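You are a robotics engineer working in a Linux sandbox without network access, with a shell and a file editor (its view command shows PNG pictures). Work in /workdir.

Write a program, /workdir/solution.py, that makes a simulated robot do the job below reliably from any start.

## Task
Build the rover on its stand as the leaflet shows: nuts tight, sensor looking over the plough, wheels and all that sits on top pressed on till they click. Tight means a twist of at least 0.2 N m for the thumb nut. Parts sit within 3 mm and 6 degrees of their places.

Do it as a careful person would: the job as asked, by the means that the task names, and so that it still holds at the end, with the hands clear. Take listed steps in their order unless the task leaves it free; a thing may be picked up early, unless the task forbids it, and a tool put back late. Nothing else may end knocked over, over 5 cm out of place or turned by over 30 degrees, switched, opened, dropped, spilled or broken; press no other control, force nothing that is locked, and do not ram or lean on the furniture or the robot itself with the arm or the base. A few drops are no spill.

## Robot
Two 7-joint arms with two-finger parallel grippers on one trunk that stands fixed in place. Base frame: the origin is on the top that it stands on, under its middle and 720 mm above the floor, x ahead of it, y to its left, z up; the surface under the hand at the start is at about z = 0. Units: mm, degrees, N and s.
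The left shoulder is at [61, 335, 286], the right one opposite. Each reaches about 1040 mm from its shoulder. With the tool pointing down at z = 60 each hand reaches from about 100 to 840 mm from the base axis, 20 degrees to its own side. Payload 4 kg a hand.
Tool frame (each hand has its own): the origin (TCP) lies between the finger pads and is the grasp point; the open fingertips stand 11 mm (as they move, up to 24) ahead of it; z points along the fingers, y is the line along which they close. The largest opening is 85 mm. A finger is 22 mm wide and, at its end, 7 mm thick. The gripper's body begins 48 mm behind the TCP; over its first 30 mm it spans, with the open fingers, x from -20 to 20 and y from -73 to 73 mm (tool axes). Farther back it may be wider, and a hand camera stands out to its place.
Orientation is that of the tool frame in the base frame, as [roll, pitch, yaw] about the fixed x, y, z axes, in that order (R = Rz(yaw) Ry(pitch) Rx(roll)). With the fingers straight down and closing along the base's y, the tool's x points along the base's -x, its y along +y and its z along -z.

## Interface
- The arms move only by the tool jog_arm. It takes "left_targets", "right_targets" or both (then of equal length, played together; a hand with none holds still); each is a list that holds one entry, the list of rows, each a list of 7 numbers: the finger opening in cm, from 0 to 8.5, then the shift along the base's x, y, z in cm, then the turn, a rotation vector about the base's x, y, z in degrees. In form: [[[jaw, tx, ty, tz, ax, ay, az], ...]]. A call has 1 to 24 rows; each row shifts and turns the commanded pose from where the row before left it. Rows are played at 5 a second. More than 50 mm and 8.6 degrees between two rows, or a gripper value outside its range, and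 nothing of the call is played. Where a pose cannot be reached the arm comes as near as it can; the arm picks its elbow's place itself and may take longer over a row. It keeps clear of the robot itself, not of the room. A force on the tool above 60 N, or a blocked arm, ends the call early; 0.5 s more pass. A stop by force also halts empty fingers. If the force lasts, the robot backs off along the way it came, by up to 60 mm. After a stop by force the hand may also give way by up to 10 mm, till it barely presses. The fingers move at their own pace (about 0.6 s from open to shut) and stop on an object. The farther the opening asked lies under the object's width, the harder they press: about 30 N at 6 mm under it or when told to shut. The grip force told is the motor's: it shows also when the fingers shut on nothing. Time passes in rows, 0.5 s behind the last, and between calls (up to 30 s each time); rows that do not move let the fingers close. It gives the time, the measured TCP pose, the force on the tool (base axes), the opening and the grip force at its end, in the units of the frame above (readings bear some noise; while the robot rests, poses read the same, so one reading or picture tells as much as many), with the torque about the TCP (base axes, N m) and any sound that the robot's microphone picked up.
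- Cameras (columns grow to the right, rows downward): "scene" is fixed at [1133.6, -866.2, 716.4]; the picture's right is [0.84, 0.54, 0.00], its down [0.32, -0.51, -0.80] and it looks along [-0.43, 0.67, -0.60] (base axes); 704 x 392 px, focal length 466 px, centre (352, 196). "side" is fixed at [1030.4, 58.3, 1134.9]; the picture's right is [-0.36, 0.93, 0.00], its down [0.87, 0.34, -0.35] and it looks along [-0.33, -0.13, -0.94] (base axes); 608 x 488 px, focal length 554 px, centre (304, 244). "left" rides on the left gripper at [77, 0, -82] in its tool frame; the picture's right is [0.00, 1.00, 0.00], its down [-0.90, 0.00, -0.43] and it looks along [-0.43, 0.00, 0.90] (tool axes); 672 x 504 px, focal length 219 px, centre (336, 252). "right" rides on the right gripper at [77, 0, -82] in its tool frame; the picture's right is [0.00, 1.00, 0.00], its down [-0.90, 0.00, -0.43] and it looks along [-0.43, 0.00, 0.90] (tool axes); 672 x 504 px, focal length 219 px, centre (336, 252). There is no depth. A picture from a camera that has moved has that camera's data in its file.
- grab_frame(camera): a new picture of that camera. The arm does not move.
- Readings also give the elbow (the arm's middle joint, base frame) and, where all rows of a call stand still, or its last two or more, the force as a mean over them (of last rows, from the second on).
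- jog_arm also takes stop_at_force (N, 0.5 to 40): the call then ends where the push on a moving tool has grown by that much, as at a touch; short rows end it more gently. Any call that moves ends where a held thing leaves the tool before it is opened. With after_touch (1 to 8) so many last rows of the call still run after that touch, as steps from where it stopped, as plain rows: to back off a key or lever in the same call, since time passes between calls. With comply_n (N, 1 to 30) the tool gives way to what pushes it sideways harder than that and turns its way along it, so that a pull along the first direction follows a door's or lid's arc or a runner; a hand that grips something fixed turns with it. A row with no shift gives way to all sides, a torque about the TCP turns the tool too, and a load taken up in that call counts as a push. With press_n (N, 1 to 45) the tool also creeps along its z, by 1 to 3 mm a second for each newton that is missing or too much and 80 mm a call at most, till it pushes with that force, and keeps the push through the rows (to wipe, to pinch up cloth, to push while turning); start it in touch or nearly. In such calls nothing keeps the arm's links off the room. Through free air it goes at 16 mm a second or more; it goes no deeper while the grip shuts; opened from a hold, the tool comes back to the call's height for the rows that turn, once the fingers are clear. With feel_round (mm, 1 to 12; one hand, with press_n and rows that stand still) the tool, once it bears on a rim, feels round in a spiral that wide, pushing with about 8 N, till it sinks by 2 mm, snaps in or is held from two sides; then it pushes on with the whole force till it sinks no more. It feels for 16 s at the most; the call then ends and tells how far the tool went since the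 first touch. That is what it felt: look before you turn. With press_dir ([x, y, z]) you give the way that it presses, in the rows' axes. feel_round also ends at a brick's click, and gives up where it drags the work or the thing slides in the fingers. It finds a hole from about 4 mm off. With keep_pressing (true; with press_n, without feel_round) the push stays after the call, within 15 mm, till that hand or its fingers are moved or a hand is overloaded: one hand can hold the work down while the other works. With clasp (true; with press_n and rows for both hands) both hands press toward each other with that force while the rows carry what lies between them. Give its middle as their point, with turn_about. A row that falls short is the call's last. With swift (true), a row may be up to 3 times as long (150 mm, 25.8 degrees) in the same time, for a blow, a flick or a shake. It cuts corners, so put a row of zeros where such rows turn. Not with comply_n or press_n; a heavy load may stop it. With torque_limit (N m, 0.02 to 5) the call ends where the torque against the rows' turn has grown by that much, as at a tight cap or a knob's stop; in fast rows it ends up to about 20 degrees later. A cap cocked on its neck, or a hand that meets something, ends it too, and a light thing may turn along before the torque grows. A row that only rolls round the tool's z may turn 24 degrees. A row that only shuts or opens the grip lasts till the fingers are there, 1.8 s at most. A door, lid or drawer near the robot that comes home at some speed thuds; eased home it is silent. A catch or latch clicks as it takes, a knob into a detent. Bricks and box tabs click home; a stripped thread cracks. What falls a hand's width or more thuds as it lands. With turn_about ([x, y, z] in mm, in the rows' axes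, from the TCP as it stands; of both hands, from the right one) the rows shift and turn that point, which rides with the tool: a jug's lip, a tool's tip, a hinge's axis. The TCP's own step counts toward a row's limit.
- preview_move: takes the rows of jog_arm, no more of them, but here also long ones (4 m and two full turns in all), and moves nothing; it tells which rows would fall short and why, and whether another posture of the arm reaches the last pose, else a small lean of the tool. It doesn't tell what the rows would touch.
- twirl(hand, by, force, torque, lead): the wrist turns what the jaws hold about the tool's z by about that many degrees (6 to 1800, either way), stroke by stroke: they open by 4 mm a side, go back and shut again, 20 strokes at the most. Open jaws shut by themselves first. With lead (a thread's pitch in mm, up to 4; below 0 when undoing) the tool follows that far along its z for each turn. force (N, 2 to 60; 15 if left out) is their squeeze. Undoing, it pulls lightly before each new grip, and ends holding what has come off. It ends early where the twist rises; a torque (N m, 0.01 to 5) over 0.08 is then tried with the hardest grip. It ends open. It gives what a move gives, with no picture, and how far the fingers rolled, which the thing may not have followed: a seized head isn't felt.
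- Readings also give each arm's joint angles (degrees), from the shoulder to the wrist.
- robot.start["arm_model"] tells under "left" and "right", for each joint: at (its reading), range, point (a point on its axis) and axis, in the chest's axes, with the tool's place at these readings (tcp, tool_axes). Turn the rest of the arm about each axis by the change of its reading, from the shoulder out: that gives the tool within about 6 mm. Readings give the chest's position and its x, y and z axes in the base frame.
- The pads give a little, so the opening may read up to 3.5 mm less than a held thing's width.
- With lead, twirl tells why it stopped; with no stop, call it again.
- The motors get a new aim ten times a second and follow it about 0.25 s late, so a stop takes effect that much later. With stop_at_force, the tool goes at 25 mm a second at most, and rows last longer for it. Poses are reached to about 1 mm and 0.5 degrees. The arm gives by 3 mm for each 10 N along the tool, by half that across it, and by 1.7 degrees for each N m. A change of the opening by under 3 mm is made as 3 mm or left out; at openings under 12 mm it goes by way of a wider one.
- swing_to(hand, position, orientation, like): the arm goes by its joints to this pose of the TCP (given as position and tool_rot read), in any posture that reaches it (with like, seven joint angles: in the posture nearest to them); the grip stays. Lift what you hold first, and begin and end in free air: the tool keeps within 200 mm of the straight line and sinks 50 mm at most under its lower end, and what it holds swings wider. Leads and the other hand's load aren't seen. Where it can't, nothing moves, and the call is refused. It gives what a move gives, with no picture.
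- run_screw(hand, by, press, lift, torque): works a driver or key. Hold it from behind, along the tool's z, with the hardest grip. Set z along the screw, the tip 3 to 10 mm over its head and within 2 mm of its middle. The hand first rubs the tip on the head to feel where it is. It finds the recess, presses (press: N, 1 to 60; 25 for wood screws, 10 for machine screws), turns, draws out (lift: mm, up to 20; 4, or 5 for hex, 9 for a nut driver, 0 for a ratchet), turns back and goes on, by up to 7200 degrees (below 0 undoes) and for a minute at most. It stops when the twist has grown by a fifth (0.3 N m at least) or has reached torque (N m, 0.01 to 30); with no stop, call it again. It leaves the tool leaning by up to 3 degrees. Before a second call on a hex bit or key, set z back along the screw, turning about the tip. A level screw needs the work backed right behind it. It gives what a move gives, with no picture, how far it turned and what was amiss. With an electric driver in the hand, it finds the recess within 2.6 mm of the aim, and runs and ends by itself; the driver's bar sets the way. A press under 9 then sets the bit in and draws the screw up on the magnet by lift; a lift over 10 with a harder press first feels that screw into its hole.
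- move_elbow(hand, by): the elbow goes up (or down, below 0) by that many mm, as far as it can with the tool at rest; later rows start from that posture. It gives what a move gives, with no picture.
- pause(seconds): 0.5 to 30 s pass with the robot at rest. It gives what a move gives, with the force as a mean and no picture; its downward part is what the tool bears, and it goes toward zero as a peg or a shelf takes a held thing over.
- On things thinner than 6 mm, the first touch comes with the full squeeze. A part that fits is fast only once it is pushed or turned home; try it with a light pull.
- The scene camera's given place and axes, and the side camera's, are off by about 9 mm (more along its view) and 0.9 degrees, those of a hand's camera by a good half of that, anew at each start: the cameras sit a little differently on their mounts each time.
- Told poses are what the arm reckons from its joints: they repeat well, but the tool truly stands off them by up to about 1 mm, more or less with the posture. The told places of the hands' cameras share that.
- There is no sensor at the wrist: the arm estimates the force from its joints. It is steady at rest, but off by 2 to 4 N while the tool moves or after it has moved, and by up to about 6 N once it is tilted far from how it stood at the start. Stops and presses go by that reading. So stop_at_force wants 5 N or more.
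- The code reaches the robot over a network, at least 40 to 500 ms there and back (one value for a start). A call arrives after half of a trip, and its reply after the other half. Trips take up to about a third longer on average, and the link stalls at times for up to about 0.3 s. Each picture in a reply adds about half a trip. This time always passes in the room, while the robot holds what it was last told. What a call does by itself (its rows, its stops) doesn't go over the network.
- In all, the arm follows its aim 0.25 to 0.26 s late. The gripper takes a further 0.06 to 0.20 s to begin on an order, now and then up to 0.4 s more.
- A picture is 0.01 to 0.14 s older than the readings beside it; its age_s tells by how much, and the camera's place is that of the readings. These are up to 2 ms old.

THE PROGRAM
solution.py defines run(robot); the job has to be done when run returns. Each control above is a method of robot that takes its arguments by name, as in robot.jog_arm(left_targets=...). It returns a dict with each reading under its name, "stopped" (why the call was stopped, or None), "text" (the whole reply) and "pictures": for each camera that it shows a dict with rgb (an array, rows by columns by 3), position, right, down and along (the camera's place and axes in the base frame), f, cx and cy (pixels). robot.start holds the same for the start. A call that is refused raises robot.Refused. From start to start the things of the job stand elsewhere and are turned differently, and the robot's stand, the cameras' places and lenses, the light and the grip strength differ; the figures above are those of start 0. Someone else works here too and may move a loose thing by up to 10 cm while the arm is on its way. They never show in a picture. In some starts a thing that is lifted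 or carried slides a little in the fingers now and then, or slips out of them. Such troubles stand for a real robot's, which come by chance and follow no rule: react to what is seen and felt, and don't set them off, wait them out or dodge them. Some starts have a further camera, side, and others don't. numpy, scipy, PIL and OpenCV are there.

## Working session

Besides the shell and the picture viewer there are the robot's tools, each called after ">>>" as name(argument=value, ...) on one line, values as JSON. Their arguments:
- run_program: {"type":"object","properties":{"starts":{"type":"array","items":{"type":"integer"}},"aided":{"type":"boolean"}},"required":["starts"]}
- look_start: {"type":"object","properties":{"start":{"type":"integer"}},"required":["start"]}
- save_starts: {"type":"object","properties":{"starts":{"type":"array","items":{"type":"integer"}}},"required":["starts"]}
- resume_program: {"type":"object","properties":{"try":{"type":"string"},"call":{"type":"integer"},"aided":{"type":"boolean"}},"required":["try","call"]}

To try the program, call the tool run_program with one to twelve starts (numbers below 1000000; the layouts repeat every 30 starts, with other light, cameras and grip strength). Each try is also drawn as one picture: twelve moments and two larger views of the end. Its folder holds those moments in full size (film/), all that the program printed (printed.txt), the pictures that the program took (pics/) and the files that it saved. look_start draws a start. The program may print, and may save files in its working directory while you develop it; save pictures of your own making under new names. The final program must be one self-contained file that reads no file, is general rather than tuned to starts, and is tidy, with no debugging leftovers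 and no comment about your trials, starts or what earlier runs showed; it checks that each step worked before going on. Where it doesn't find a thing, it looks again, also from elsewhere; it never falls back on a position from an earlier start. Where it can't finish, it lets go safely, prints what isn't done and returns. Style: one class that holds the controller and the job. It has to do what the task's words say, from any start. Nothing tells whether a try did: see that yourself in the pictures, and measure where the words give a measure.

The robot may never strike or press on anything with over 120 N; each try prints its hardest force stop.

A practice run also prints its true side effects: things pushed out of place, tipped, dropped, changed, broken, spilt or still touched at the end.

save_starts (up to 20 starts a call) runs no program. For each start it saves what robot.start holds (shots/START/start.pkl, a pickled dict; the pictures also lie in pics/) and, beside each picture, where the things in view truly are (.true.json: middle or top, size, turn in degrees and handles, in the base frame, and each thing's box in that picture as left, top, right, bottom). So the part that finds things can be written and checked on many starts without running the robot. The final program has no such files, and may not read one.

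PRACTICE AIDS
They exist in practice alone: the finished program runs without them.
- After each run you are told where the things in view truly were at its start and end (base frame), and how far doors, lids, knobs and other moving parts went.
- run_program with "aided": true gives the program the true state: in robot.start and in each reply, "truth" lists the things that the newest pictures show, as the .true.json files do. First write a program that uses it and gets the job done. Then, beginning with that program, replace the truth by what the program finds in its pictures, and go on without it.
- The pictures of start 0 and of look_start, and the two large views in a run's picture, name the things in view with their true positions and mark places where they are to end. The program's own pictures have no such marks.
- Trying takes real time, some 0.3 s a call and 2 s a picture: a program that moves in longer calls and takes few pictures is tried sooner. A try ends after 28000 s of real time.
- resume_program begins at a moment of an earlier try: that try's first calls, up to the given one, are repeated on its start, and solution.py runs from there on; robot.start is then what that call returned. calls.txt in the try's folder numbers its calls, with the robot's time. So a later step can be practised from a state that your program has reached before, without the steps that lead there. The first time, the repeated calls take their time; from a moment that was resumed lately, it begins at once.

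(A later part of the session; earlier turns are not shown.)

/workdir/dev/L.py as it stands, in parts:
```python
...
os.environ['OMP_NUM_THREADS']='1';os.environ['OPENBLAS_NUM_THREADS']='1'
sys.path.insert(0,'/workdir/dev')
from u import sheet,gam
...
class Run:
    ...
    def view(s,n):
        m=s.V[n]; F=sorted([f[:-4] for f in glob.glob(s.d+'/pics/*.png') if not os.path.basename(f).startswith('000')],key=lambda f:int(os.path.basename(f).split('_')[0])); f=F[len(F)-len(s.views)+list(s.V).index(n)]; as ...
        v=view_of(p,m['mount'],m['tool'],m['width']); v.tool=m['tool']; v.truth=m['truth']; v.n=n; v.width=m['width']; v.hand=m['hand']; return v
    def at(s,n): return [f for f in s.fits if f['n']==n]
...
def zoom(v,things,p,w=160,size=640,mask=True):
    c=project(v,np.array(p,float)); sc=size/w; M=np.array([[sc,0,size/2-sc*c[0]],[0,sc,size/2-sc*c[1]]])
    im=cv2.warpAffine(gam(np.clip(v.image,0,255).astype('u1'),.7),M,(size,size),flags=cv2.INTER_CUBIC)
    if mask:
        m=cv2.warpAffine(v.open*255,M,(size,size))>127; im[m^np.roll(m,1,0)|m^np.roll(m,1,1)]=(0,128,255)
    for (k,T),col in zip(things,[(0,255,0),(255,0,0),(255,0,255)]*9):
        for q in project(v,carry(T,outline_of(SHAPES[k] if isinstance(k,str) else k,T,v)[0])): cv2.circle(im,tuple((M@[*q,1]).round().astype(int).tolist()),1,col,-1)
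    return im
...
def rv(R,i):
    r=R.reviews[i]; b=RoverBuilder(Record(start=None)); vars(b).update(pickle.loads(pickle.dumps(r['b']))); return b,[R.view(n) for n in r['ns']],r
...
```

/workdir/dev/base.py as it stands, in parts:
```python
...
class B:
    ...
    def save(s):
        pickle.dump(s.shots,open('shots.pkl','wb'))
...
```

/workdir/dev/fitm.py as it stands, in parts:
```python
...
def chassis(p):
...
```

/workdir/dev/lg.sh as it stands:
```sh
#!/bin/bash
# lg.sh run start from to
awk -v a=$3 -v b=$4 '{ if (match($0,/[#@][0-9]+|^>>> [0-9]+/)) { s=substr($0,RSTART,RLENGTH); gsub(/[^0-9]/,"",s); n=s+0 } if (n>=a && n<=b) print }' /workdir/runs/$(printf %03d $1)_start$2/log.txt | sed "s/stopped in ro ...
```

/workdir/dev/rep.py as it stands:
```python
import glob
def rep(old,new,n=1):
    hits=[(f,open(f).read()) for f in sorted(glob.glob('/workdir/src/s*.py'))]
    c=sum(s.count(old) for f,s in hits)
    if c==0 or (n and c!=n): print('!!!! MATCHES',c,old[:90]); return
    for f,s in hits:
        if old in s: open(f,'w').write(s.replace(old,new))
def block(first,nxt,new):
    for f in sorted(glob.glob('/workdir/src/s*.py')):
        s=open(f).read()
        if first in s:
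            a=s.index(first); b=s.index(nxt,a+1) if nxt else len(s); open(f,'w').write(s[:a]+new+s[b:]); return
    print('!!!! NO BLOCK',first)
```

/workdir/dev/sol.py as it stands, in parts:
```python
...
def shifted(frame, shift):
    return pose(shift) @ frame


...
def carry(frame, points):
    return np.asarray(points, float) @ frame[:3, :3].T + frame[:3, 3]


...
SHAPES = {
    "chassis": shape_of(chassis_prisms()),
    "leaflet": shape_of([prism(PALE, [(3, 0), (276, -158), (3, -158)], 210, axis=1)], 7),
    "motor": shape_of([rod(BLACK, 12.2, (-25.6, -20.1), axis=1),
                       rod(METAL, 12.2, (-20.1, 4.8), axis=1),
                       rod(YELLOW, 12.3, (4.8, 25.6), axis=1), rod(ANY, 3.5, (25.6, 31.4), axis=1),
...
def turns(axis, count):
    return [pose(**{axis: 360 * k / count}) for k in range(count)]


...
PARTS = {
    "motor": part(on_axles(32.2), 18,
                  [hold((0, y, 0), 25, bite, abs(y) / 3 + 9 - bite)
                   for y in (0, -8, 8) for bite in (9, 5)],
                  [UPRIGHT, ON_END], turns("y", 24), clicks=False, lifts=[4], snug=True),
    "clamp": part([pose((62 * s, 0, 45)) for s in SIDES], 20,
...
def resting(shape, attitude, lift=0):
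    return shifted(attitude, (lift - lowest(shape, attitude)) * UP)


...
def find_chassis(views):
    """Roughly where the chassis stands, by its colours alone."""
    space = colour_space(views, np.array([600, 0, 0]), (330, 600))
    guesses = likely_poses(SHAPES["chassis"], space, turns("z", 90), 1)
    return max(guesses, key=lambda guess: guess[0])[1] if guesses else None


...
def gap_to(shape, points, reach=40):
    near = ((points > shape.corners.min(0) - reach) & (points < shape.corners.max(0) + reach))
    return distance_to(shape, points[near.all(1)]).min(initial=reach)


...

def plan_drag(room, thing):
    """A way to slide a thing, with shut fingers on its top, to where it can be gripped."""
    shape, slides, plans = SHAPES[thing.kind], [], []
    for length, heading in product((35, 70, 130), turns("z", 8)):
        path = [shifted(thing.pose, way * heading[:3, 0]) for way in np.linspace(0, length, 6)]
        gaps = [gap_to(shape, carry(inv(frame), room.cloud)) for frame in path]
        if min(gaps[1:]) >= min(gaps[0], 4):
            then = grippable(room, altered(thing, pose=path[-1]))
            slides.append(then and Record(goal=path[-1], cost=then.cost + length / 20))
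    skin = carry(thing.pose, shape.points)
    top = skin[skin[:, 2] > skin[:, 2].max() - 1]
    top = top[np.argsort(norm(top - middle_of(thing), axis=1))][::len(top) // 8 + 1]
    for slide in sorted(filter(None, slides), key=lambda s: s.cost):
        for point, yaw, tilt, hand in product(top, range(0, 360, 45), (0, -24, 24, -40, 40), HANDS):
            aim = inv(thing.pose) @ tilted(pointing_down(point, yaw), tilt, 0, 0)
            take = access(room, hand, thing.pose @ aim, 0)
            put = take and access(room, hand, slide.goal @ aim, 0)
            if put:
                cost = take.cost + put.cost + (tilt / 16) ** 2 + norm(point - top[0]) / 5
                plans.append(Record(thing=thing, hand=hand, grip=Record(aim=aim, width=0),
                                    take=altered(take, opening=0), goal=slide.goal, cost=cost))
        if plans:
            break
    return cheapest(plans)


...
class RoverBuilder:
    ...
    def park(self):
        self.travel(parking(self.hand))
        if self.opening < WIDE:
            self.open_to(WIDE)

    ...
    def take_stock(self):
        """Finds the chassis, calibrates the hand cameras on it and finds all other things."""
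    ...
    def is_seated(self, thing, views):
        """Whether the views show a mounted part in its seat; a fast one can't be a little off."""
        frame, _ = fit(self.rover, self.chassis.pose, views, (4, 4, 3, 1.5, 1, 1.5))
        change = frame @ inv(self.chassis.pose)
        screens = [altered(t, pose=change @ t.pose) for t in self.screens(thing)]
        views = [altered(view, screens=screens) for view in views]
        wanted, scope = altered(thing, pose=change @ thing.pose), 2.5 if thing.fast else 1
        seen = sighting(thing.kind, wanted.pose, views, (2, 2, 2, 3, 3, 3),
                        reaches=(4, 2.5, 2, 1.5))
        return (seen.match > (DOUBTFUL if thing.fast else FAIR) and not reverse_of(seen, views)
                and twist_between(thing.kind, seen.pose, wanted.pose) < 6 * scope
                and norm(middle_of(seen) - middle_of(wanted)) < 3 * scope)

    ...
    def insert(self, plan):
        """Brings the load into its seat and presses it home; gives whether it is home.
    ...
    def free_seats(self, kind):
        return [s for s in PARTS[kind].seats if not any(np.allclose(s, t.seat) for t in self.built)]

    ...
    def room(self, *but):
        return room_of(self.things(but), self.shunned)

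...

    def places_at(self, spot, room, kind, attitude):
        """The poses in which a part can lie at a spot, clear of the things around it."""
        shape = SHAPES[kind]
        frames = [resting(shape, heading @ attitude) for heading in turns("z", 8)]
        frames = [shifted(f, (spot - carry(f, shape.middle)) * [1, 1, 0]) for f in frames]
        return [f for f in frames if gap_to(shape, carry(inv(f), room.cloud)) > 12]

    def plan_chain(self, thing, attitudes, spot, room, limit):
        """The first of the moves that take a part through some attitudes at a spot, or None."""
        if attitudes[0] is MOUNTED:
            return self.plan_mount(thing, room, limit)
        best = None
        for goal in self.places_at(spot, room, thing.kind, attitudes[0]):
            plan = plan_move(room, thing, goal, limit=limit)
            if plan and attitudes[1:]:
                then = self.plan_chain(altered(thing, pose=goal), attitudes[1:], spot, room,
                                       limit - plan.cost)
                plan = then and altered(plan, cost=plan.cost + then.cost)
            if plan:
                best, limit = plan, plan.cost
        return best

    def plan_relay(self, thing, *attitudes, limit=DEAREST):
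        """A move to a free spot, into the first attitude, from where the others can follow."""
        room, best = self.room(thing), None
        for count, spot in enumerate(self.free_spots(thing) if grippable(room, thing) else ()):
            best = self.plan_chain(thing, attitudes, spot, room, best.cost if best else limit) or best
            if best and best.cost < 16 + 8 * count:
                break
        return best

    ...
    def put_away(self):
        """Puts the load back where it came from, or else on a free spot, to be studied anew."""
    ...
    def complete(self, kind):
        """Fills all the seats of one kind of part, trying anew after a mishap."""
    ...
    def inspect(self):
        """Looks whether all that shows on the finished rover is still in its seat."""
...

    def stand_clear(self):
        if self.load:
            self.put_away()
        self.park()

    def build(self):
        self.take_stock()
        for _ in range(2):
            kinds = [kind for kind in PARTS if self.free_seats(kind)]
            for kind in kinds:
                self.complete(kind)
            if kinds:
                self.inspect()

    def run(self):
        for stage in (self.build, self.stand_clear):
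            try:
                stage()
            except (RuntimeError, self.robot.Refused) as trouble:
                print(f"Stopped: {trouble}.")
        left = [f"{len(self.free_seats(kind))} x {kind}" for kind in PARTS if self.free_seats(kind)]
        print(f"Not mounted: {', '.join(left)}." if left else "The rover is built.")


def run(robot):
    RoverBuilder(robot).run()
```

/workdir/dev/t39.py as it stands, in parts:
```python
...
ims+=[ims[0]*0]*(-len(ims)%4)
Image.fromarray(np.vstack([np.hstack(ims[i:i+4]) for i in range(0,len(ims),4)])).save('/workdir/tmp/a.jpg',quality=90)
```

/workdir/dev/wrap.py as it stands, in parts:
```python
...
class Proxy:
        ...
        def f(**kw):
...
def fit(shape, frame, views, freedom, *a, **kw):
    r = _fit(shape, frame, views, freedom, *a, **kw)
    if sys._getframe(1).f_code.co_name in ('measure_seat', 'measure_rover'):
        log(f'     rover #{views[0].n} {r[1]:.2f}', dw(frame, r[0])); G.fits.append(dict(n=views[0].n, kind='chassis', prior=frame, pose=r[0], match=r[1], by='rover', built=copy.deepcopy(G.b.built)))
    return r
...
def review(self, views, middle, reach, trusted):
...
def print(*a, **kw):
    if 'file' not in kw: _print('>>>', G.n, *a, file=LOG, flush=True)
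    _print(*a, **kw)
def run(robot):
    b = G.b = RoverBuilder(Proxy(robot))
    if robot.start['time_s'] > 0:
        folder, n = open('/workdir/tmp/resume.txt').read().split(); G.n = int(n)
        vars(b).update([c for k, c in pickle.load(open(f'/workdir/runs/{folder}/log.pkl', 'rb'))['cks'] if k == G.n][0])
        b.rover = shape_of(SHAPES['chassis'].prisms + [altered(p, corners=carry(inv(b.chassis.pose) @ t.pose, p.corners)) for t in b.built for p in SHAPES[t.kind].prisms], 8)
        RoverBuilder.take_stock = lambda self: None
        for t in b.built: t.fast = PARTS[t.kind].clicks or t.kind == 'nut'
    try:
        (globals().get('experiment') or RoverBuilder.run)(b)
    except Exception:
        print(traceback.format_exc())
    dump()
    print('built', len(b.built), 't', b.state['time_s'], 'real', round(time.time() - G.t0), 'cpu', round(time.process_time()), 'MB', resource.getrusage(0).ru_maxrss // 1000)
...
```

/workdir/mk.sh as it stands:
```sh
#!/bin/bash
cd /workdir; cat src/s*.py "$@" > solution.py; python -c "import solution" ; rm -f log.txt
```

```bash
cd /workdir; cat > tmp/ed15.py <<'E'
import sys; sys.path.insert(0,'/workdir/dev')
from rep import *
block("    def places_at(","    def plan_chain(","")
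rep("self.places_at(","places_at(",2)
rep("def plan_drag(",'''def places_at(spot, room, kind, attitude):
    """The poses in which a part can lie at a spot, clear of the things around it."""
    shape = SHAPES[kind]
    frames = [resting(shape, heading @ attitude) for heading in turns("z", 8)]
    frames = [shifted(f, (spot - carry(f, shape.middle)) * [1, 1, 0]) for f in frames]
    return [f for f in frames if gap_to(shape, carry(inv(f), room.cloud)) > 12]


def plan_drag(''')
rep("""            best = self.plan_chain(thing, attitudes, spot, room, best.cost if best else limit) or best
""","""            limit = best.cost if best else limit
            best = self.plan_chain(thing, attitudes, spot, room, limit) or best
""")
rep("""        frame, _ = fit(self.rover, self.chassis.pose, views, (4, 4, 3, 1.5, 1, 1.5))
""","""        if not views:
            return False
        frame, _ = fit(self.rover, self.chassis.pose, views, (4, 4, 3, 1.5, 1, 1.5))
""")
block("    def stand_clear(","def run(robot):",'''    def stand_clear(self):
        """Puts down what is still held and takes the hand away."""
        for _ in range(3):
            with suppress(RuntimeError, self.robot.Refused):
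                if self.load:
                    self.put_away()
                self.park()
                return
        print("The hand couldn't be taken clear.")

    def build(self):
        """Goes through the leaflet's steps, and once more for what the last look finds amiss."""
        self.take_stock()
        for _ in range(2):
            kinds = [kind for kind in PARTS if self.free_seats(kind)]
            for kind in kinds:
                self.complete(kind)
            if kinds:
                self.inspect()

    def run(self):
        try:
            self.build()
        except (RuntimeError, self.robot.Refused) as trouble:
            print(f"Stopped: {trouble}.")
        self.stand_clear()
        left = [f"{len(self.free_seats(kind))} x {kind}" for kind in PARTS if self.free_seats(kind)]
        print(f"Not mounted: {', '.join(left)}." if left else "The rover is built.")


''')
E
python tmp/ed15.py; python dev/lint.py; ./mk.sh dev/wrap.py; cd dev; cat > t40.py <<'E'
from L import *
R=Run('021_start49'); b,V,r=rv(R,2)
for vs in ([],V[:1]):
    b,_,r=rv(R,2); b.review(vs,r['middle'],r['reach'],r['trusted']); print([(t.kind,t.lost) for t in b.loose])
print(find_chassis([]))
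E
python t40.py
```

```text
1924 lines
[('mast', False), ('sensor', False), ('plough', True)]
[('mast', False), ('sensor', False), ('plough', np.False_)]
None
```

>>> run_program(starts=[41,42,43,44,45,46,47])

```text
start 41: the program ran to its end; ended at 1613 s after 728 calls; force stops 0; side effects: none; picture: runs/022_start41/film.png
truly, at the start (base frame, mm): drive motor middle [646.0, -419.0, 16.0], turned -114.0 degrees; drive motor middle [591.0, -394.0, 16.0], turned -114.0 degrees; motor clamp middle [720.0, -231.0, 9.0], turned -179.0 degrees; drive motor middle [764.0, 148.0, 16.0], turned -89.0 degrees; drive motor middle [704.0, 146.0, 16.0], turned -89.0 degrees; motor clamp middle [836.0, -110.0, 9.0], turned 135.0 degrees; rover battery middle [846.0, -339.0, 13.0], turned -144.0 degrees; thumb nut middle [583.0, -482.0, 8.0], turned 152.0 degrees; thumb nut middle [882.0, 78.0, 8.0], turned -78.0 degrees; rover wheel middle [744.0, -301.0, 33.0], turned 97.0 degrees; rover wheel middle [703.0, 49.0, 33.0], turned 112.0 degrees; rover wheel middle [651.0, -313.0, 33.0], turned 97.0 degrees; rover wheel middle [616.0, 13.0, 33.0], turned 112.0 degrees; deck middle [756.0, -550.0, 8.0], turned 108.0 degrees; controller middle [749.0, 276.0, 12.0], turned -48.0 degrees; plough middle [516.0, 286.0, 14.0], turned 76.0 degrees
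truly, at the end (base frame, mm): drive motor middle [703.0, -191.0, 42.0], turned 115.0 degrees; drive motor middle [580.0, -192.0, 42.0], turned 158.0 degrees; motor clamp middle [703.0, -150.0, 54.0], turned -90.0 degrees; drive motor middle [702.0, -108.0, 42.0], turned -179.0 degrees; drive motor middle [579.0, -109.0, 42.0], turned 23.0 degrees; motor clamp middle [579.0, -151.0, 54.0], turned -89.0 degrees; rover battery middle [641.0, -149.0, 43.0], turned -89.0 degrees; thumb nut middle [579.0, -151.0, 70.0], turned 156.0 degrees; thumb nut middle [703.0, -150.0, 70.0], turned 135.0 degrees; rover wheel middle [580.0, -225.0, 42.0], turned -180.0 degrees; rover wheel middle [702.0, -76.0, 42.0], turned -179.0 degrees; rover wheel middle [704.0, -224.0, 42.0], turned 177.0 degrees; rover wheel middle [579.0, -76.0, 42.0], turned -180.0 degrees; deck middle [641.0, -150.0, 74.0], turned 90.0 degrees; controller middle [641.0, -150.0, 84.0], turned -90.0 degrees; plough middle [751.0, -149.0, 37.0], turned 91.0 degrees
The rover is built.
built 18 t 1612.9 real 1934 cpu 102 MB 401

start 42: the program ran to its end; ended at 2071 s after 830 calls; force stops 0; side effects: rover sensor is still touched; picture: runs/022_start42/film.png
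truly, at the start (base frame, mm): drive motor middle [619.0, -467.0, 16.0], turned -104.0 degrees; drive motor middle [560.0, -452.0, 16.0], turned -104.0 degrees; motor clamp middle [796.0, -292.0, 9.0], turned -48.0 degrees; drive motor middle [810.0, 148.0, 16.0], turned -68.0 degrees; drive motor middle [754.0, 126.0, 16.0], turned -68.0 degrees; motor clamp middle [422.0, 173.0, 9.0], turned -102.0 degrees; rover battery middle [769.0, -498.0, 13.0], turned 154.0 degrees; thumb nut middle [726.0, -63.0, 8.0], turned 158.0 degrees; thumb nut middle [512.0, 315.0, 8.0], turned -48.0 degrees; rover wheel middle [613.0, -330.0, 33.0], turned 84.0 degrees; rover wheel middle [749.0, -4.0, 33.0], turned 92.0 degrees; rover wheel middle [519.0, -321.0, 33.0], turned 84.0 degrees; rover wheel middle [655.0, -7.0, 33.0], turned 92.0 degrees; deck middle [403.0, -471.0, 8.0], turned 52.0 degrees; controller middle [857.0, 292.0, 12.0], turned -36.0 degrees; plough middle [522.0, 143.0, 21.0], turned 91.0 degrees
truly, at the end (base frame, mm): drive motor middle [703.0, -191.0, 42.0], turned 118.0 degrees; drive motor middle [579.0, -190.0, 42.0], turned 92.0 degrees; motor clamp middle [703.0, -150.0, 54.0], turned 89.0 degrees; drive motor middle [704.0, -108.0, 42.0], turned 180.0 degrees; drive motor middle [580.0, -108.0, 42.0], turned -72.0 degrees; motor clamp middle [579.0, -149.0, 54.0], turned -90.0 degrees; rover battery middle [642.0, -150.0, 43.0], turned 89.0 degrees; thumb nut middle [703.0, -150.0, 70.0], turned -78.0 degrees; thumb nut middle [579.0, -149.0, 70.0], turned -112.0 degrees; rover wheel middle [702.0, -224.0, 42.0], turned 179.0 degrees; rover wheel middle [704.0, -75.0, 42.0], turned 180.0 degrees; rover wheel middle [579.0, -223.0, 42.0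], turned 177.0 degrees; rover wheel middle [580.0, -75.0, 42.0], turned -1.0 degrees; deck middle [641.0, -149.0, 74.0], turned 90.0 degrees; controller middle [641.0, -149.0, 84.0], turned -90.0 degrees; plough middle [751.0, -150.0, 37.0], turned 90.0 degrees
Trying again: the nut sits badly in the fingers.
Trying again: the sensor sits badly in the fingers.
Trying again: the right hand met something on its way.
Trying again: the right hand met something on its way.
Trying again: the right hand met something on its way.
Trying again: the right hand met something on its way.
Trying again: the right hand met something on its way.
Trying again: the right hand met something on its way.
Trying again: the right hand met something on its way.
Trying again: the right hand met something on its way.
Trying again: the right hand met something on its way.
Trying again: the right hand met something on its way.
Trying again: the right hand met something on its way.
Trying again: the right hand met something on its way.
Trying again: the right hand met something on its way.
Stopped: the sensor couldn't be mounted.
The hand couldn't be taken clear.
Not mounted: 1 x sensor, 1 x mast.
built 16 t 2070.6 real 2274 cpu 105 MB 438

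start 43: the program ran to its end; ended at 1874 s after 841 calls; force stops 0; side effects: rover sensor is still touched; picture: runs/022_start43/film.png
truly, at the start (base frame, mm): drive motor middle [742.0, -424.0, 16.0], turned -81.0 degrees; drive motor middle [683.0, -433.0, 16.0], turned -81.0 degrees; motor clamp middle [612.0, -429.0, 9.0], turned -82.0 degrees; drive motor middle [779.0, 102.0, 16.0], turned -82.0 degrees; drive motor middle [720.0, 93.0, 16.0], turned -82.0 degrees; motor clamp middle [783.0, 275.0, 9.0], turned -59.0 degrees; rover battery middle [824.0, -334.0, 13.0], turned -71.0 degrees; thumb nut middle [662.0, -591.0, 8.0], turned 41.0 degrees; thumb nut middle [595.0, 260.0, 8.0], turned 95.0 degrees; rover wheel middle [705.0, -318.0, 33.0], turned 67.0 degrees; rover wheel middle [733.0, 15.0, 33.0], turned 90.0 degrees; rover wheel middle [619.0, -282.0, 33.0], turned 67.0 degrees; rover wheel middle [639.0, 15.0, 33.0], turned 90.0 degrees; deck middle [508.0, -505.0, 8.0], turned -60.0 degrees; controller middle [759.0, -57.0, 12.0], turned -97.0 degrees; plough middle [536.0, 45.0, 17.0], turned 65.0 degrees
truly, at the end (base frame, mm): drive motor middle [580.0, -192.0, 42.0], turned 149.0 degrees; drive motor middle [704.0, -192.0, 42.0], turned 93.0 degrees; motor clamp middle [580.0, -150.0, 54.0], turned -90.0 degrees; drive motor middle [704.0, -109.0, 42.0], turned -179.0 degrees; drive motor middle [580.0, -109.0, 42.0], turned 31.0 degrees; motor clamp middle [704.0, -151.0, 54.0], turned -90.0 degrees; rover battery middle [642.0, -151.0, 43.0], turned -90.0 degrees; thumb nut middle [704.0, -150.0, 70.0], turned 8.0 degrees; thumb nut middle [580.0, -150.0, 70.0], turned -20.0 degrees; rover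 wheel middle [704.0, -225.0, 42.0], turned 10.0 degrees; rover wheel middle [580.0, -76.0, 42.0], turned 180.0 degrees; rover wheel middle [580.0, -225.0, 42.0], turned 0.0 degrees; rover wheel middle [703.0, -76.0, 42.0], turned -179.0 degrees; deck middle [642.0, -150.0, 74.0], turned -90.0 degrees; controller middle [642.0, -150.0, 84.0], turned -90.0 degrees; plough middle [752.0, -150.0, 37.0], turned 90.0 degrees
Trying again: the battery sits badly in the fingers.
Trying again: the sensor sits badly in the fingers.
Trying again: the right hand met something on its way.
Trying again: the right hand met something on its way.
Trying again: the right hand met something on its way.
Trying again: the right hand met something on its way.
Trying again: the right hand met something on its way.
Trying again: the right hand met something on its way.
Trying again: the right hand met something on its way.
Trying again: the right hand met something on its way.
Trying again: the right hand met something on its way.
Trying again: the right hand met something on its way.
Trying again: the right hand met something on its way.
Trying again: the right hand met something on its way.
Trying again: the right hand met something on its way.
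Trying again: the right hand met something on its way.
Stopped: the sensor couldn't be mounted.
The hand couldn't be taken clear.
Not mounted: 1 x sensor, 1 x mast.
built 16 t 1874.4 real 2094 cpu 108 MB 479

start 44: the program ran to its end; ended at 1488 s after 596 calls; force stops 0; side effects: none; picture: runs/022_start44/film.png
truly, at the start (base frame, mm): drive motor middle [683.0, -108.0, 16.0], turned -75.0 degrees; drive motor middle [626.0, -124.0, 16.0], turned -75.0 degrees; motor clamp middle [438.0, -29.0, 9.0], turned -117.0 degrees; drive motor middle [754.0, 445.0, 16.0], turned -84.0 degrees; drive motor middle [694.0, 439.0, 16.0], turned -84.0 degrees; motor clamp middle [479.0, 325.0, 9.0], turned 151.0 degrees; rover battery middle [588.0, -241.0, 13.0], turned 31.0 degrees; thumb nut middle [467.0, 66.0, 8.0], turned 86.0 degrees; thumb nut middle [655.0, 293.0, 8.0], turned -177.0 degrees; rover wheel middle [627.0, 41.0, 33.0], turned 83.0 degrees; rover wheel middle [685.0, 354.0, 33.0], turned 87.0 degrees; rover wheel middle [534.0, 53.0, 33.0], turned 83.0 degrees; rover wheel middle [591.0, 359.0, 33.0], turned 87.0 degrees; deck middle [787.0, -217.0, 8.0], turned -73.0 degrees; controller middle [806.0, 599.0, 12.0], turned -21.0 degrees; plough middle [466.0, 545.0, 14.0], turned -74.0 degrees
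truly, at the end (base frame, mm): drive motor middle [654.0, 158.0, 42.0], turned 0.0 degrees; drive motor middle [530.0, 158.0, 42.0], turned 101.0 degrees; motor clamp middle [529.0, 199.0, 54.0], turned -89.0 degrees; drive motor middle [529.0, 241.0, 42.0], turned 111.0 degrees; drive motor middle [653.0, 241.0, 42.0], turned 76.0 degrees; motor clamp middle [653.0, 200.0, 54.0], turned 91.0 degrees; rover battery middle [591.0, 201.0, 43.0], turned 90.0 degrees; thumb nut middle [529.0, 199.0, 70.0], turned 93.0 degrees; thumb nut middle [653.0, 200.0, 70.0], turned 158.0 degrees; rover wheel middle [654.0, 126.0, 42.0], turned -13.0 degrees; rover wheel middle [528.0, 274.0, 42.0], turned -179.0 degrees; rover wheel middle [530.0, 125.0, 42.0], turned -178.0 degrees; rover wheel middle [653.0, 274.0, 42.0], turned -179.0 degrees; deck middle [591.0, 200.0, 74.0], turned 90.0 degrees; controller middle [591.0, 200.0, 84.0], turned -90.0 degrees; plough middle [701.0, 201.0, 37.0], turned 90.0 degrees
The rover is built.
built 18 t 1488.0 real 1762 cpu 69 MB 395

start 45: the program ran to its end; ended at 1489 s after 722 calls; force stops 0; side effects: none; picture: runs/022_start45/film.png
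truly, at the start (base frame, mm): drive motor middle [868.0, -293.0, 16.0], turned -102.0 degrees; drive motor middle [809.0, -280.0, 16.0], turned -102.0 degrees; motor clamp middle [560.0, -522.0, 9.0], turned -112.0 degrees; drive motor middle [735.0, 128.0, 16.0], turned -87.0 degrees; drive motor middle [675.0, 125.0, 16.0], turned -87.0 degrees; motor clamp middle [775.0, 338.0, 9.0], turned 43.0 degrees; rover battery middle [728.0, -592.0, 13.0], turned -30.0 degrees; thumb nut middle [656.0, -469.0, 8.0], turned 96.0 degrees; thumb nut middle [549.0, 17.0, 8.0], turned -8.0 degrees; rover wheel middle [636.0, -316.0, 33.0], turned 88.0 degrees; rover wheel middle [736.0, -25.0, 33.0], turned 90.0 degrees; rover wheel middle [542.0, -313.0, 33.0], turned 88.0 degrees; rover wheel middle [642.0, -25.0, 33.0], turned 90.0 degrees; deck middle [415.0, -486.0, 8.0], turned -40.0 degrees; controller middle [860.0, 131.0, 12.0], turned -118.0 degrees; plough middle [516.0, 150.0, 21.0], turned 90.0 degrees
truly, at the end (base frame, mm): drive motor middle [703.0, -191.0, 42.0], turned 0.0 degrees; drive motor middle [578.0, -192.0, 42.0], turned 0.0 degrees; motor clamp middle [579.0, -149.0, 54.0], turned -90.0 degrees; drive motor middle [703.0, -108.0, 42.0], turned -180.0 degrees; drive motor middle [578.0, -108.0, 42.0], turned 152.0 degrees; motor clamp middle [703.0, -150.0, 54.0], turned 89.0 degrees; rover battery middle [640.0, -150.0, 43.0], turned 90.0 degrees; thumb nut middle [703.0, -149.0, 70.0], turned 69.0 degrees; thumb nut middle [579.0, -150.0, 70.0], turned -62.0 degrees; rover wheel middle [703.0, -224.0, 42.0], turned 0.0 degrees; rover wheel middle [703.0, -75.0, 42.0], turned -180.0 degrees; rover wheel middle [578.0, -224.0, 42.0], turned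 -180.0 degrees; rover wheel middle [578.0, -75.0, 42.0], turned 0.0 degrees; deck middle [641.0, -149.0, 74.0], turned 90.0 degrees; controller middle [641.0, -149.0, 84.0], turned 90.0 degrees; plough middle [751.0, -149.0, 37.0], turned 90.0 degrees
Trying again: the controller isn't where it was.
Trying again: the sensor sits badly in the fingers.
The rover is built.
built 18 t 1489.2 real 1847 cpu 90 MB 468

start 46: the program ran to its end; ended at 1561 s after 713 calls; force stops 0; side effects: none; picture: runs/022_start46/film.png
truly, at the start (base frame, mm): drive motor middle [712.0, -421.0, 16.0], turned -107.0 degrees; drive motor middle [655.0, -403.0, 16.0], turned -107.0 degrees; motor clamp middle [636.0, -559.0, 9.0], turned 16.0 degrees; drive motor middle [658.0, 105.0, 16.0], turned -91.0 degrees; drive motor middle [598.0, 106.0, 16.0], turned -91.0 degrees; motor clamp middle [798.0, -111.0, 9.0], turned -129.0 degrees; rover battery middle [752.0, -538.0, 13.0], turned 122.0 degrees; thumb nut middle [464.0, -35.0, 8.0], turned 74.0 degrees; thumb nut middle [708.0, 65.0, 8.0], turned 91.0 degrees; rover wheel middle [652.0, -281.0, 33.0], turned 107.0 degrees; rover wheel middle [626.0, -19.0, 33.0], turned 91.0 degrees; rover wheel middle [562.0, -308.0, 33.0], turned 107.0 degrees; rover wheel middle [532.0, -19.0, 33.0], turned 91.0 degrees; deck middle [449.0, -489.0, 8.0], turned -104.0 degrees; controller middle [748.0, 213.0, 12.0], turned -136.0 degrees; plough middle [429.0, 204.0, 17.0], turned 55.0 degrees
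truly, at the end (base frame, mm): drive motor middle [529.0, -191.0, 42.0], turned 154.0 degrees; drive motor middle [653.0, -193.0, 42.0], turned 112.0 degrees; motor clamp middle [529.0, -150.0, 54.0], turned 90.0 degrees; drive motor middle [654.0, -109.0, 42.0], turned 180.0 degrees; drive motor middle [530.0, -108.0, 42.0], turned 27.0 degrees; motor clamp middle [653.0, -151.0, 54.0], turned -91.0 degrees; rover battery middle [591.0, -150.0, 43.0], turned 89.0 degrees; thumb nut middle [529.0, -149.0, 70.0], turned 49.0 degrees; thumb nut middle [653.0, -151.0, 70.0], turned 62.0 degrees; rover wheel middle [652.0, -225.0, 42.0], turned -1.0 degrees; rover wheel middle [654.0, -77.0, 42.0], turned 180.0 degrees; rover wheel middle [529.0, -224.0, 42.0], turned -1.0 degrees; rover wheel middle [530.0, -75.0, 42.0], turned 180.0 degrees; deck middle [591.0, -150.0, 74.0], turned -91.0 degrees; controller middle [591.0, -150.0, 84.0], turned 90.0 degrees; plough middle [701.0, -151.0, 37.0], turned 90.0 degrees
The rover is built.
built 18 t 1561.2 real 1801 cpu 87 MB 412

start 47: the program ran to its end; ended at 1522 s after 705 calls; force stops 0; side effects: none; picture: runs/022_start47/film.png
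truly, at the start (base frame, mm): drive motor middle [739.0, -411.0, 16.0], turned -85.0 degrees; drive motor middle [679.0, -416.0, 16.0], turned -85.0 degrees; motor clamp middle [529.0, -526.0, 9.0], turned 19.0 degrees; drive motor middle [748.0, 106.0, 16.0], turned -98.0 degrees; drive motor middle [688.0, 114.0, 16.0], turned -98.0 degrees; motor clamp middle [558.0, -8.0, 9.0], turned 150.0 degrees; rover battery middle [661.0, -557.0, 13.0], turned 140.0 degrees; thumb nut middle [474.0, -8.0, 8.0], turned -27.0 degrees; thumb nut middle [518.0, -322.0, 8.0], turned 101.0 degrees; rover wheel middle [706.0, -283.0, 33.0], turned 106.0 degrees; rover wheel middle [771.0, -2.0, 33.0], turned 99.0 degrees; rover wheel middle [616.0, -308.0, 33.0], turned 106.0 degrees; rover wheel middle [679.0, -17.0, 33.0], turned 99.0 degrees; deck middle [553.0, -401.0, 8.0], turned -178.0 degrees; controller middle [616.0, 114.0, 12.0], turned 81.0 degrees; plough middle [607.0, 345.0, 17.0], turned -166.0 degrees
truly, at the end (base frame, mm): drive motor middle [580.0, -191.0, 42.0], turned 158.0 degrees; drive motor middle [703.0, -192.0, 42.0], turned 99.0 degrees; motor clamp middle [580.0, -150.0, 54.0], turned 90.0 degrees; drive motor middle [704.0, -109.0, 42.0], turned -180.0 degrees; drive motor middle [580.0, -108.0, 42.0], turned 22.0 degrees; motor clamp middle [704.0, -150.0, 54.0], turned 89.0 degrees; rover battery middle [641.0, -149.0, 43.0], turned 90.0 degrees; thumb nut middle [580.0, -150.0, 70.0], turned -82.0 degrees; thumb nut middle [704.0, -150.0, 70.0], turned 131.0 degrees; rover wheel middle [703.0, -224.0, 42.0], turned 177.0 degrees; rover wheel middle [703.0, -76.0, 42.0], turned -180.0 degrees; rover wheel middle [579.0, -224.0, 42.0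], turned -1.0 degrees; rover wheel middle [580.0, -76.0, 42.0], turned 180.0 degrees; deck middle [642.0, -150.0, 74.0], turned -90.0 degrees; controller middle [642.0, -150.0, 84.0], turned 90.0 degrees; plough middle [752.0, -151.0, 37.0], turned 90.0 degrees
Trying again: the plough isn't where it was.
The rover is built.
built 18 t 1522.1 real 1832 cpu 111 MB 432
```

```bash
cd /workdir; python dev/sum.py 22
```

```text
== 022_start41 | 24mot,,, | 59mot,,, | 94mot,, | 130mot 32/12 | 158cla>T 33/33 | 180cla | 209cla>D 24/24 P {R0 v4 clamp 0.57 [ 791 -229 9] r0+0} | 227cla | 254nut slid#268tttt | 288nut>T 33/33 | 309nut low#326 low#329tttt | 346whe.........*. | 381whe.....*. | 412whe.......*. | 447whe.......*. | 480bat 24/24 f | 508dec......*. | 540con 24/24 f.........*. | 578plo 42/24 slid#598 SWUNG #598 [-0.5 0.6 -5.4|-1.0 -9.2 0.6] f.....*. | 613sen>T 12/45 slid#629 | 634sen 47/10 REF f.............*... | 688mas slid#707 f*
  727 The rover is built.
  727 built 18 t 1612.9 real 1934 cpu 102 MB 401
== 022_start42 | 24mot | 51mot, | 78mot | 106mot>T 19/12 | 126mot, | 160cla | 187cla | 214nut>T | 235nut slid#251 SWUNG #251 [-5.6 -0.6 2.4|-0.0 -23.7 -0.0] ftttt | 272nut>D 24/24 P {R0 v4 nut 0.66 [719 -69 7] r0+0} | 289nut>D P {R1 v4 nut 0.76 [700 -48 7] r0+0} | 306nut slid#321 SWUNG #321 [-3.4 -0.6 2.2|-0.0 -22.6 -0.0]
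  321 nut sits badly in the fingers. low#324 {R2 v4 nut 0.73 [418 114 7] r0+0} | 339nut low#354 low#357 ftttt | 375whe f........*. | 411whe......*. | 444whe........*. | 479whe f.....*. | 512bat | 539dec.....*. | 570con 24/24 f......*. | 605plo f.....*. | 639sen>T 0/57 | 658sen 47/10 REF f................... SWUNG #715 [19.5 -0.1 -7.5|0.2 34.1 -0.1] slid#718
  718 sensor sits badly in the fingers. slid#722 SWUNG #722 [-1.3 0.0 -8.0|-0.2 6.9 0.2] STOP#725 STOP#726
  726 right hand met something on its way. STOP#732 STOP#733
  733 right hand met something on its way. STOP#739 STOP#740
  740 right hand met something on its way. STOP#746 STOP#747
  747 right hand met something on its way. STOP#753 STOP#754
  754 right hand met something on its way. STOP#760 STOP#761
  761 right hand met something on its way. STOP#767 STOP#768
  768 right hand met something on its way. STOP#774 STOP#775
  775 right hand met something on its way. STOP#781 STOP#782
  782 right hand met something on its way. STOP#788 STOP#789
  789 right hand met something on its way. STOP#795 STOP#796
  796 right hand met something on its way. STOP#802 STOP#803
  803 right hand met something on its way. STOP#809 STOP#810
  810 right hand met something on its way.
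  811 Stopped: the sensor couldn't be mounted. STOP#816 STOP#817 STOP#822 STOP#823 STOP#828 STOP#829
  829 The hand couldn't be taken clear.
  829 Not mounted: 1 x sensor, 1 x mast.
  829 built 16 t 2070.6 real 2274 cpu 105 MB 438
== 022_start43 | 24mot,, | 55mot | 81mot | 107mot 30/0 | 135cla | 161cla>T | 183cla | 212nuttttt | 245nut>T 24/24 | 267nut low#285 ftttt | 306whe.......*. | 340whe......*. | 373whe.......*. | 407sen>T 24/33 | 428whe.......*. | 465bat 24/24 low#481 SWUNG #481 [8.8 -1.2 -4.6|-0.7 12.4 1.1]
  481 battery sits badly in the fingers. slid#484 SWUNG #484 [-9.4 1.5 7.6|-0.5 -11.5 2.5] {R0 v4 battery 0.67 [419 110 13] r0+0} | 498bat f | 527dec.......*. | 560con>D 24/24 P {R1 v4 controller 0.68 [794 -57 12] r0+0} | 577con 24/24 slid#592.........*. | 613plo 24/24.......*. | 647sen 47/8 SWUNG #666 [9.8 -0.4 -7.0|0.4 6.4 -0.3] f................. f................... SWUNG #720 [20.9 0.1 -8.1|-0.2 33.9 0.1] slid#723
  723 sensor sits badly in the fingers. slid#726 SWUNG #726 [-1.3 0.2 -8.7|-0.1 7.2 0.1] STOP#728 STOP#729
  729 right hand met something on its way. STOP#737 STOP#738
  738 right hand met something on its way. STOP#744 STOP#745
  745 right hand met something on its way. STOP#751 STOP#752
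  752 right hand met something on its way. STOP#758 STOP#759
  759 right hand met something on its way. STOP#765 STOP#766
  766 right hand met something on its way. STOP#772 STOP#773
  773 right hand met something on its way. STOP#779 STOP#780
  780 right hand met something on its way. STOP#786 STOP#787
  787 right hand met something on its way. STOP#793 STOP#794
  794 right hand met something on its way. STOP#800 STOP#801
  801 right hand met something on its way. STOP#807 STOP#808
  808 right hand met something on its way. STOP#814 STOP#815
  815 right hand met something on its way. STOP#821 STOP#822
  822 right hand met something on its way.
  823 Stopped: the sensor couldn't be mounted. STOP#828 STOP#829 STOP#834 STOP#835 STOP#840 STOP#841
  841 The hand couldn't be taken clear.
  841 Not mounted: 1 x sensor, 1 x mast.
  841 built 16 t 1874.4 real 2094 cpu 108 MB 479
== 022_start44 | 25mot | 53mot, | 80mot, | 108mot 19/12 slid#123,, | 143cla | 169cla | 196nut ftttt | 232nut low#246tttt | 263whe.......*. | 297whe f........*. | 333whe......*. | 366whe f....*. | 398bat f | 427dec 24/24.....*. | 459con 24/24 f....*. | 492plo 37/12.....*. | 524sen f.....*. | 557mas f.*.
  596 The rover is built.
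  596 built 18 t 1488.0 real 1762 cpu 69 MB 395
== 022_start45 | 24mot | 49mot | 77mot 19/12 | 104mot 30/0, | 131cla | 156cla>T | 178cla | 207nuttttt | 241nuttttt | 275whe.......*. | 309whe.......*. | 342whe.......*. | 371whe......*. | 404bat | 431dec.......*. | 465con 24/24
  469 controller isn't where it was. {R0 v4 controller 0.71 [893 189 12] r0+0} | 479con>T 33/33 | 499con.....*. | 531plo 24/24......*. | 564sen>T 0/57 | 583sen 47/10 f................ SWUNG #624 [17.2 -0.1 -9.0|0.3 31.1 -0.2]
  627 sensor sits badly in the fingers. SWUNG #630 [-26.6 0.2 11.6|-0.1 -38.1 0.2] {R1 v3 sensor 0.62 [420 211 9] r0+2} | 643sen 33/22 f......*. | 677mas f.....*.
  722 The rover is built.
  722 built 18 t 1489.2 real 1847 cpu 90 MB 468
== 022_start46 | 24mot | 51mot,, | 87mot | 115mot | 142cla | 168cla 24/24 | 194nut low#208tttt | 227nut>T | 248nuttttt | 284whe........*. | 319whe........*. | 354whe.......*. | 388whe.......*. | 422bat | 446dec....*. | 476con........*. | 512plo......*. | 546sen>T | 568sen>T 61/43 {R0 v4 sensor 0.57 [419 273 9] r0+3} | 599sen>T | 619sen 54/3 REF f............*. | 675mas f*
  712 The rover is built.
  712 built 18 t 1561.2 real 1801 cpu 87 MB 412
== 022_start47 | 24mot slid#39, | 55mot,, | 85mot slid#99,, | 115mot 19/12, | 143cla | 170cla slid#188 | 197nut low#212tttt | 232nuttttt | 267whe........*. | 302whe f....*. | 334whe.......*. | 368whe 19/12........*. | 403bat | 428dec......*. | 461con......*. | 494plo>T 0/34 | 515plo 41/24
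  521 plough isn't where it was. {R0 v4 plough 0.80 [420 311 13] r0+5} | 532plo 37/24 f.....*. | 566sen>T 24/57 {R1 v4 sensor 0.71 [592 58 10] r2+0} | 597sen>T 12/21 | 617sen 47/10 REF f.....*. | 665mas f*
  704 The rover is built.
  704 built 18 t 1522.1 real 1832 cpu 111 MB 432
```

```bash
cd /workdir; dev/lg.sh 22 42 658 734 140 | grep -v 'REFUSED' | awk '!/^push/ || NR%3==0' | cut -c1-125; echo;  dev/lg.sh 22 43 647 730 140 | grep -v 'rover' | awk '!/^push/ || NR%5==0' | cut -c1-125; echo; dev/lg.sh 22 45 583 631 140 | grep -v 'rover' | awk '!/^push/ || NR%3==0' | cut -c1-125
```

```text
@658 t1688.3 sensor: sensor from [633.   83.3   1.8] to [ 739.2 -149.6   35.2] right cost 16 lean 47/10 w44 open 60/60 r0+57 
approach #664 sensor 0.64 [1.2 1.3 0|0 0 0.3] 
ld #687 sensor 0.48 [-1.9 -0.2 -0.1|0.1 -0.1 0] 
rover #687 0.48 [0.4 0.1 0.1|0 -0.2 -0.5]
ld #690 sensor 0.44 [0.5 0.3 0.1|0 1.1 0] 
rover #690 0.41 [0.1 -0.1 -0.5|0 -0.3 -0.5]
#694 t1759.4 {stop: 6} off [-1.7 -1.0 19.5|-0.3 -0.5 -0.2] F [1.2, 0, 0.3] w 43.9  force
#695 t1765.5 {press_n: 12, feel_round: 3} off [2.6 -0.2 7.4|-0.4 -2.3 -0.7] F [0.8, 0.7, 1.6] w 43.9  it sank and bears  
push #696 [2.8 0.8 7.3|-0.4 -2.0 -0.3] [-1.2, 0, 5.2]  
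push #699 [2.9 0.8 7.2|-0.4 -2.2 0] [-1.1, -0.3, 12.5]  
push #702 [3.0 1.0 7.2|-0.3 -2.2 -0.1] [-1.9, -0.4, 21.5]  
push #705 [3.1 1.0 7.2|-0.4 -2.2 -0.3] [-2.2, -0.4, 29.2]  
push #708 [2.9 1.3 6.8|0.7 -1.7 -0.2] [0.2, 1.2, 33.4]  
push #711 [2.8 0.9 6.3|-0.3 -0.8 0] [1.7, 0.7, 32.8]  
push #714 [3.0 1.1 6.3|-0.4 -1.7 -0.1] [0.8, 0, 1.6]  
ld #715 sensor 0.48 [-0.8 0 0|0 -0.4 -0.1] 
SWUNG #715 [19.5 -0.1 -7.5|0.2 34.1 -0.1]
rover #715 0.46 [0.5 -0.4 -0.6|0 -0.3 -0.3]
ld #718 sensor 0.43 [-0.3 -0.1 0.2|0 -0.2 -0.1] 
rover #718 0.41 [0.6 0 -0.5|0 -0.3 -0.3]
>>> 718 Trying again: the sensor sits badly in the fingers.
ld #722 sensor 0.24 [-0.2 0 0|-0.1 0 0.1] 
SWUNG #722 [-1.3 0 -8.0|-0.2 6.9 0.2]
#725 t1814.1 {stop: 9} off [-105.1 234.3 -17.7|66.1 27.4 -120.9] F [-0.3, 0.5, 1.7] w 43.9  force
#726 t1815.9 {stop: 9} off [-105.7 233.8 -17.9|65.4 27.9 -121.4] F [0, 0.9, 0.5] w 43.9  force
>>> 726 Trying again: the right hand met something on its way.
ld #730 sensor 0.50 [-1.4 0 -0.2|-0.1 0.1 0.1] 
#732 t1833.4 {stop: 9} off [-338.0 280.7 -17.7|-0.1 57.0 0] F [0.2, -0.4, 0.5] w 43.9  force
#733 t1835.1 {stop: 9} off [-337.8 280.4 -17.8|-0.1 57.0 0] F [0.2, 0.4, 0.9] w 43.9  force
>>> 733 Trying again: the right hand met something on its way.

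is_seated #647 plough 0.71 [0.3 -0.1 0.2|0.1 0.4 -0.2] 
@647 t1492.2 sensor: sensor from [406.9 222.9  -0.1] to [ 739.  -149.8   35.2] right cost 14 lean 47/8 w44 open 60/60 r0+57 S
approach #651 sensor 0.68 [-0.6 0 0|-0.1 -0.1 0] 
ld #663 sensor 0.59 [-0.6 0 -0.1|0.1 1.0 -0.1] 
ld #666 sensor 0.40 [0.2 -0.1 0|0.1 0.7 0] 
SWUNG #666 [9.8 -0.4 -7.0|0.4 6.4 -0.3]
#670 t1534.9 {stop: 6} off [1.8 -0.7 7.9|0.1 -0.6 -0.1] F [3.3, -1.4, 1.5] w 43.9  force
#671 t1544.9 {press_n: 12, feel_round: 3} off [4.4 -12.9 7.2|0.1 -0.8 -0.2] F [-0.7, 4.4, 6.5] w 43.9 None  
push #673 [4.7 -12.7 7.4|0.3 -0.6 -0.1] [-5.3, 1.6, 13.9]  
push #678 [4.7 -12.2 7.1|0.4 -0.8 0] [-5.9, -1.2, 26.8]  
push #683 [4.6 -11.7 6.8|-0.4 -0.6 -0.6] [-6.4, 0.3, 33.8]  
push #688 [4.3 -11.5 7.3|0.2 -0.3 -0.2] [-1.9, 1.4, 7.5]  
ld #689 sensor 0.45 [-0.5 0.1 -0.1|0 -0.1 0] 
ld #692 sensor 0.54 [0.6 0.3 -0.1|0 0.1 0] 
ld #695 sensor 0.48 [-1.0 0 0|0 -0.4 0] 
#699 t1571.4 {stop: 6} off [0.6 -1.2 19.3|-0.3 -0.3 0] F [-0.1, 0.4, 1.5] w 43.9  force
#700 t1576.2 {press_n: 12, feel_round: 3} off [3.1 -1.9 7.1|-0.3 -2.0 -0.1] F [-1.6, -0.6, 2.8] w 43.9  it sank and bears  
push #705 [3.0 -1.2 7.0|-0.1 -2.0 0] [-4.4, -1.6, 17.4]  
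push #710 [3.1 -1.1 7.0|-0.1 -1.8 -0.1] [-3.2, -0.8, 28.2]  
push #715 [3.5 -1.3 6.7|-0.6 -2.0 -0.1] [-4.0, 0.3, 34.7]  
ld #720 sensor 0.56 [0.2 0 0|-0.1 -0.1 0.1] 
SWUNG #720 [20.9 0.1 -8.1|-0.2 33.9 0.1]
ld #723 sensor 0.32 [-0.4 0.1 0|0 0 0] 
>>> 723 Trying again: the sensor sits badly in the fingers.
ld #726 sensor 0.26 [0.1 0 0|-0.1 0 0.1] 
SWUNG #726 [-1.3 0.2 -8.7|-0.1 7.2 0.1]
#728 t1611.0 {stop: 9} off [-332.6 372.2 -18.4|21.3 52.0 -41.7] F [-1.1, 0.1, 4.2] w 43.9  force
#729 t1612.4 {stop: 9} off [-332.6 372.5 -18.3|20.9 52.1 -41.9] F [-1.7, 0.3, 2.3] w 43.9  force
>>> 729 Trying again: the right hand met something on its way.

@583 t1253.6 sensor: sensor from [407.  223.1   1.8] to [ 739.5 -149.8   35.2] right cost 14 lean 47/10 w44 open 60/60 r0+57 
approach #587 sensor 0.67 [-0.6 0.8 0|-0.1 -0.1 -0.6] 
ld #599 sensor 0.60 [-0.7 0.2 0|-0.1 0.3 0.1] 
ld #602 sensor 0.43 [0.3 0.2 0.1|0 0.9 0] 
#606 t1283.2 {stop: 6} off [1.0 -0.1 8.1|0 -0.4 0.1] F [-0.2, 1.9, 2.1] w 43.9  force
#607 t1300.4 {press_n: 12, feel_round: 3} off [1.1 -0.6 7.6|-0.3 -1.6 0.3] F [4.1, 0.1, 8.0] w 43.9 None  
push #610 [1.1 -0.4 7.6|-0.3 -1.4 0.2] [-3.4, -0.4, 18.6]  
push #613 [1.3 -0.3 7.5|-0.1 -1.8 0.4] [-5.8, 0.7, 26.0]  
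push #616 [1.8 -0.2 7.2|-0.3 -1.7 0.1] [-3.6, 2.4, 33.3]  
push #619 [2.1 -0.2 5.0|-0.5 -1.5 0] [-1.7, 2.9, 30.0]  
push #622 [2.2 -0.2 4.6|-0.2 -1.8 0] [-3.7, 1.4, 29.0]  
ld #624 sensor 0.49 [-3.5 0 -0.1|0.1 -0.1 -0.1] 
SWUNG #624 [17.2 -0.1 -9.0|0.3 31.1 -0.2]
ld #627 sensor 0.62 [0.3 0.2 0|0.1 0.2 -0.1] 
>>> 627 Trying again: the sensor sits badly in the fingers.
ld #630 sensor 0.40 [0.9 0 0|-0.2 0.1 0.2] 
SWUNG #630 [-26.6 0.2 11.6|-0.1 -38.1 0.2]
```

```bash
cd /workdir/dev; cat > v3.py <<'E'
from L import *
# v3.py run:n[:w] ... raw zoom and the prior/best outlines
ims=[]
for a in sys.argv[1:]:
    r,n,*w=a.split(':'); R=Run(r); n=min(k for k in R.V if k>=int(n)); v=R.view(n); F=[f for f in R.at(n) if f['kind']!='chassis']; f=max(F,key=lambda f:f['match']); w=int((w or [200])[0])
    c=carry(f['pose'],SHAPES[f['kind']].middle); im=zoom(v,[],c,w,300,False); cv2.putText(im,f'{r[-2:]}:{n}',(5,20),0,.6,(255,255,0),2)
    ims.append(np.vstack([im,zoom(v,[(f['kind'],f['pose'])],c,w,300,False)]))
Image.fromarray(np.hstack(ims)).save('/workdir/tmp/a.jpg',quality=88)
E
python v3.py 022_start42:659:120 022_start42:670 022_start42:715 022_start42:722 022_start43:666
```

```text
(no output)
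```

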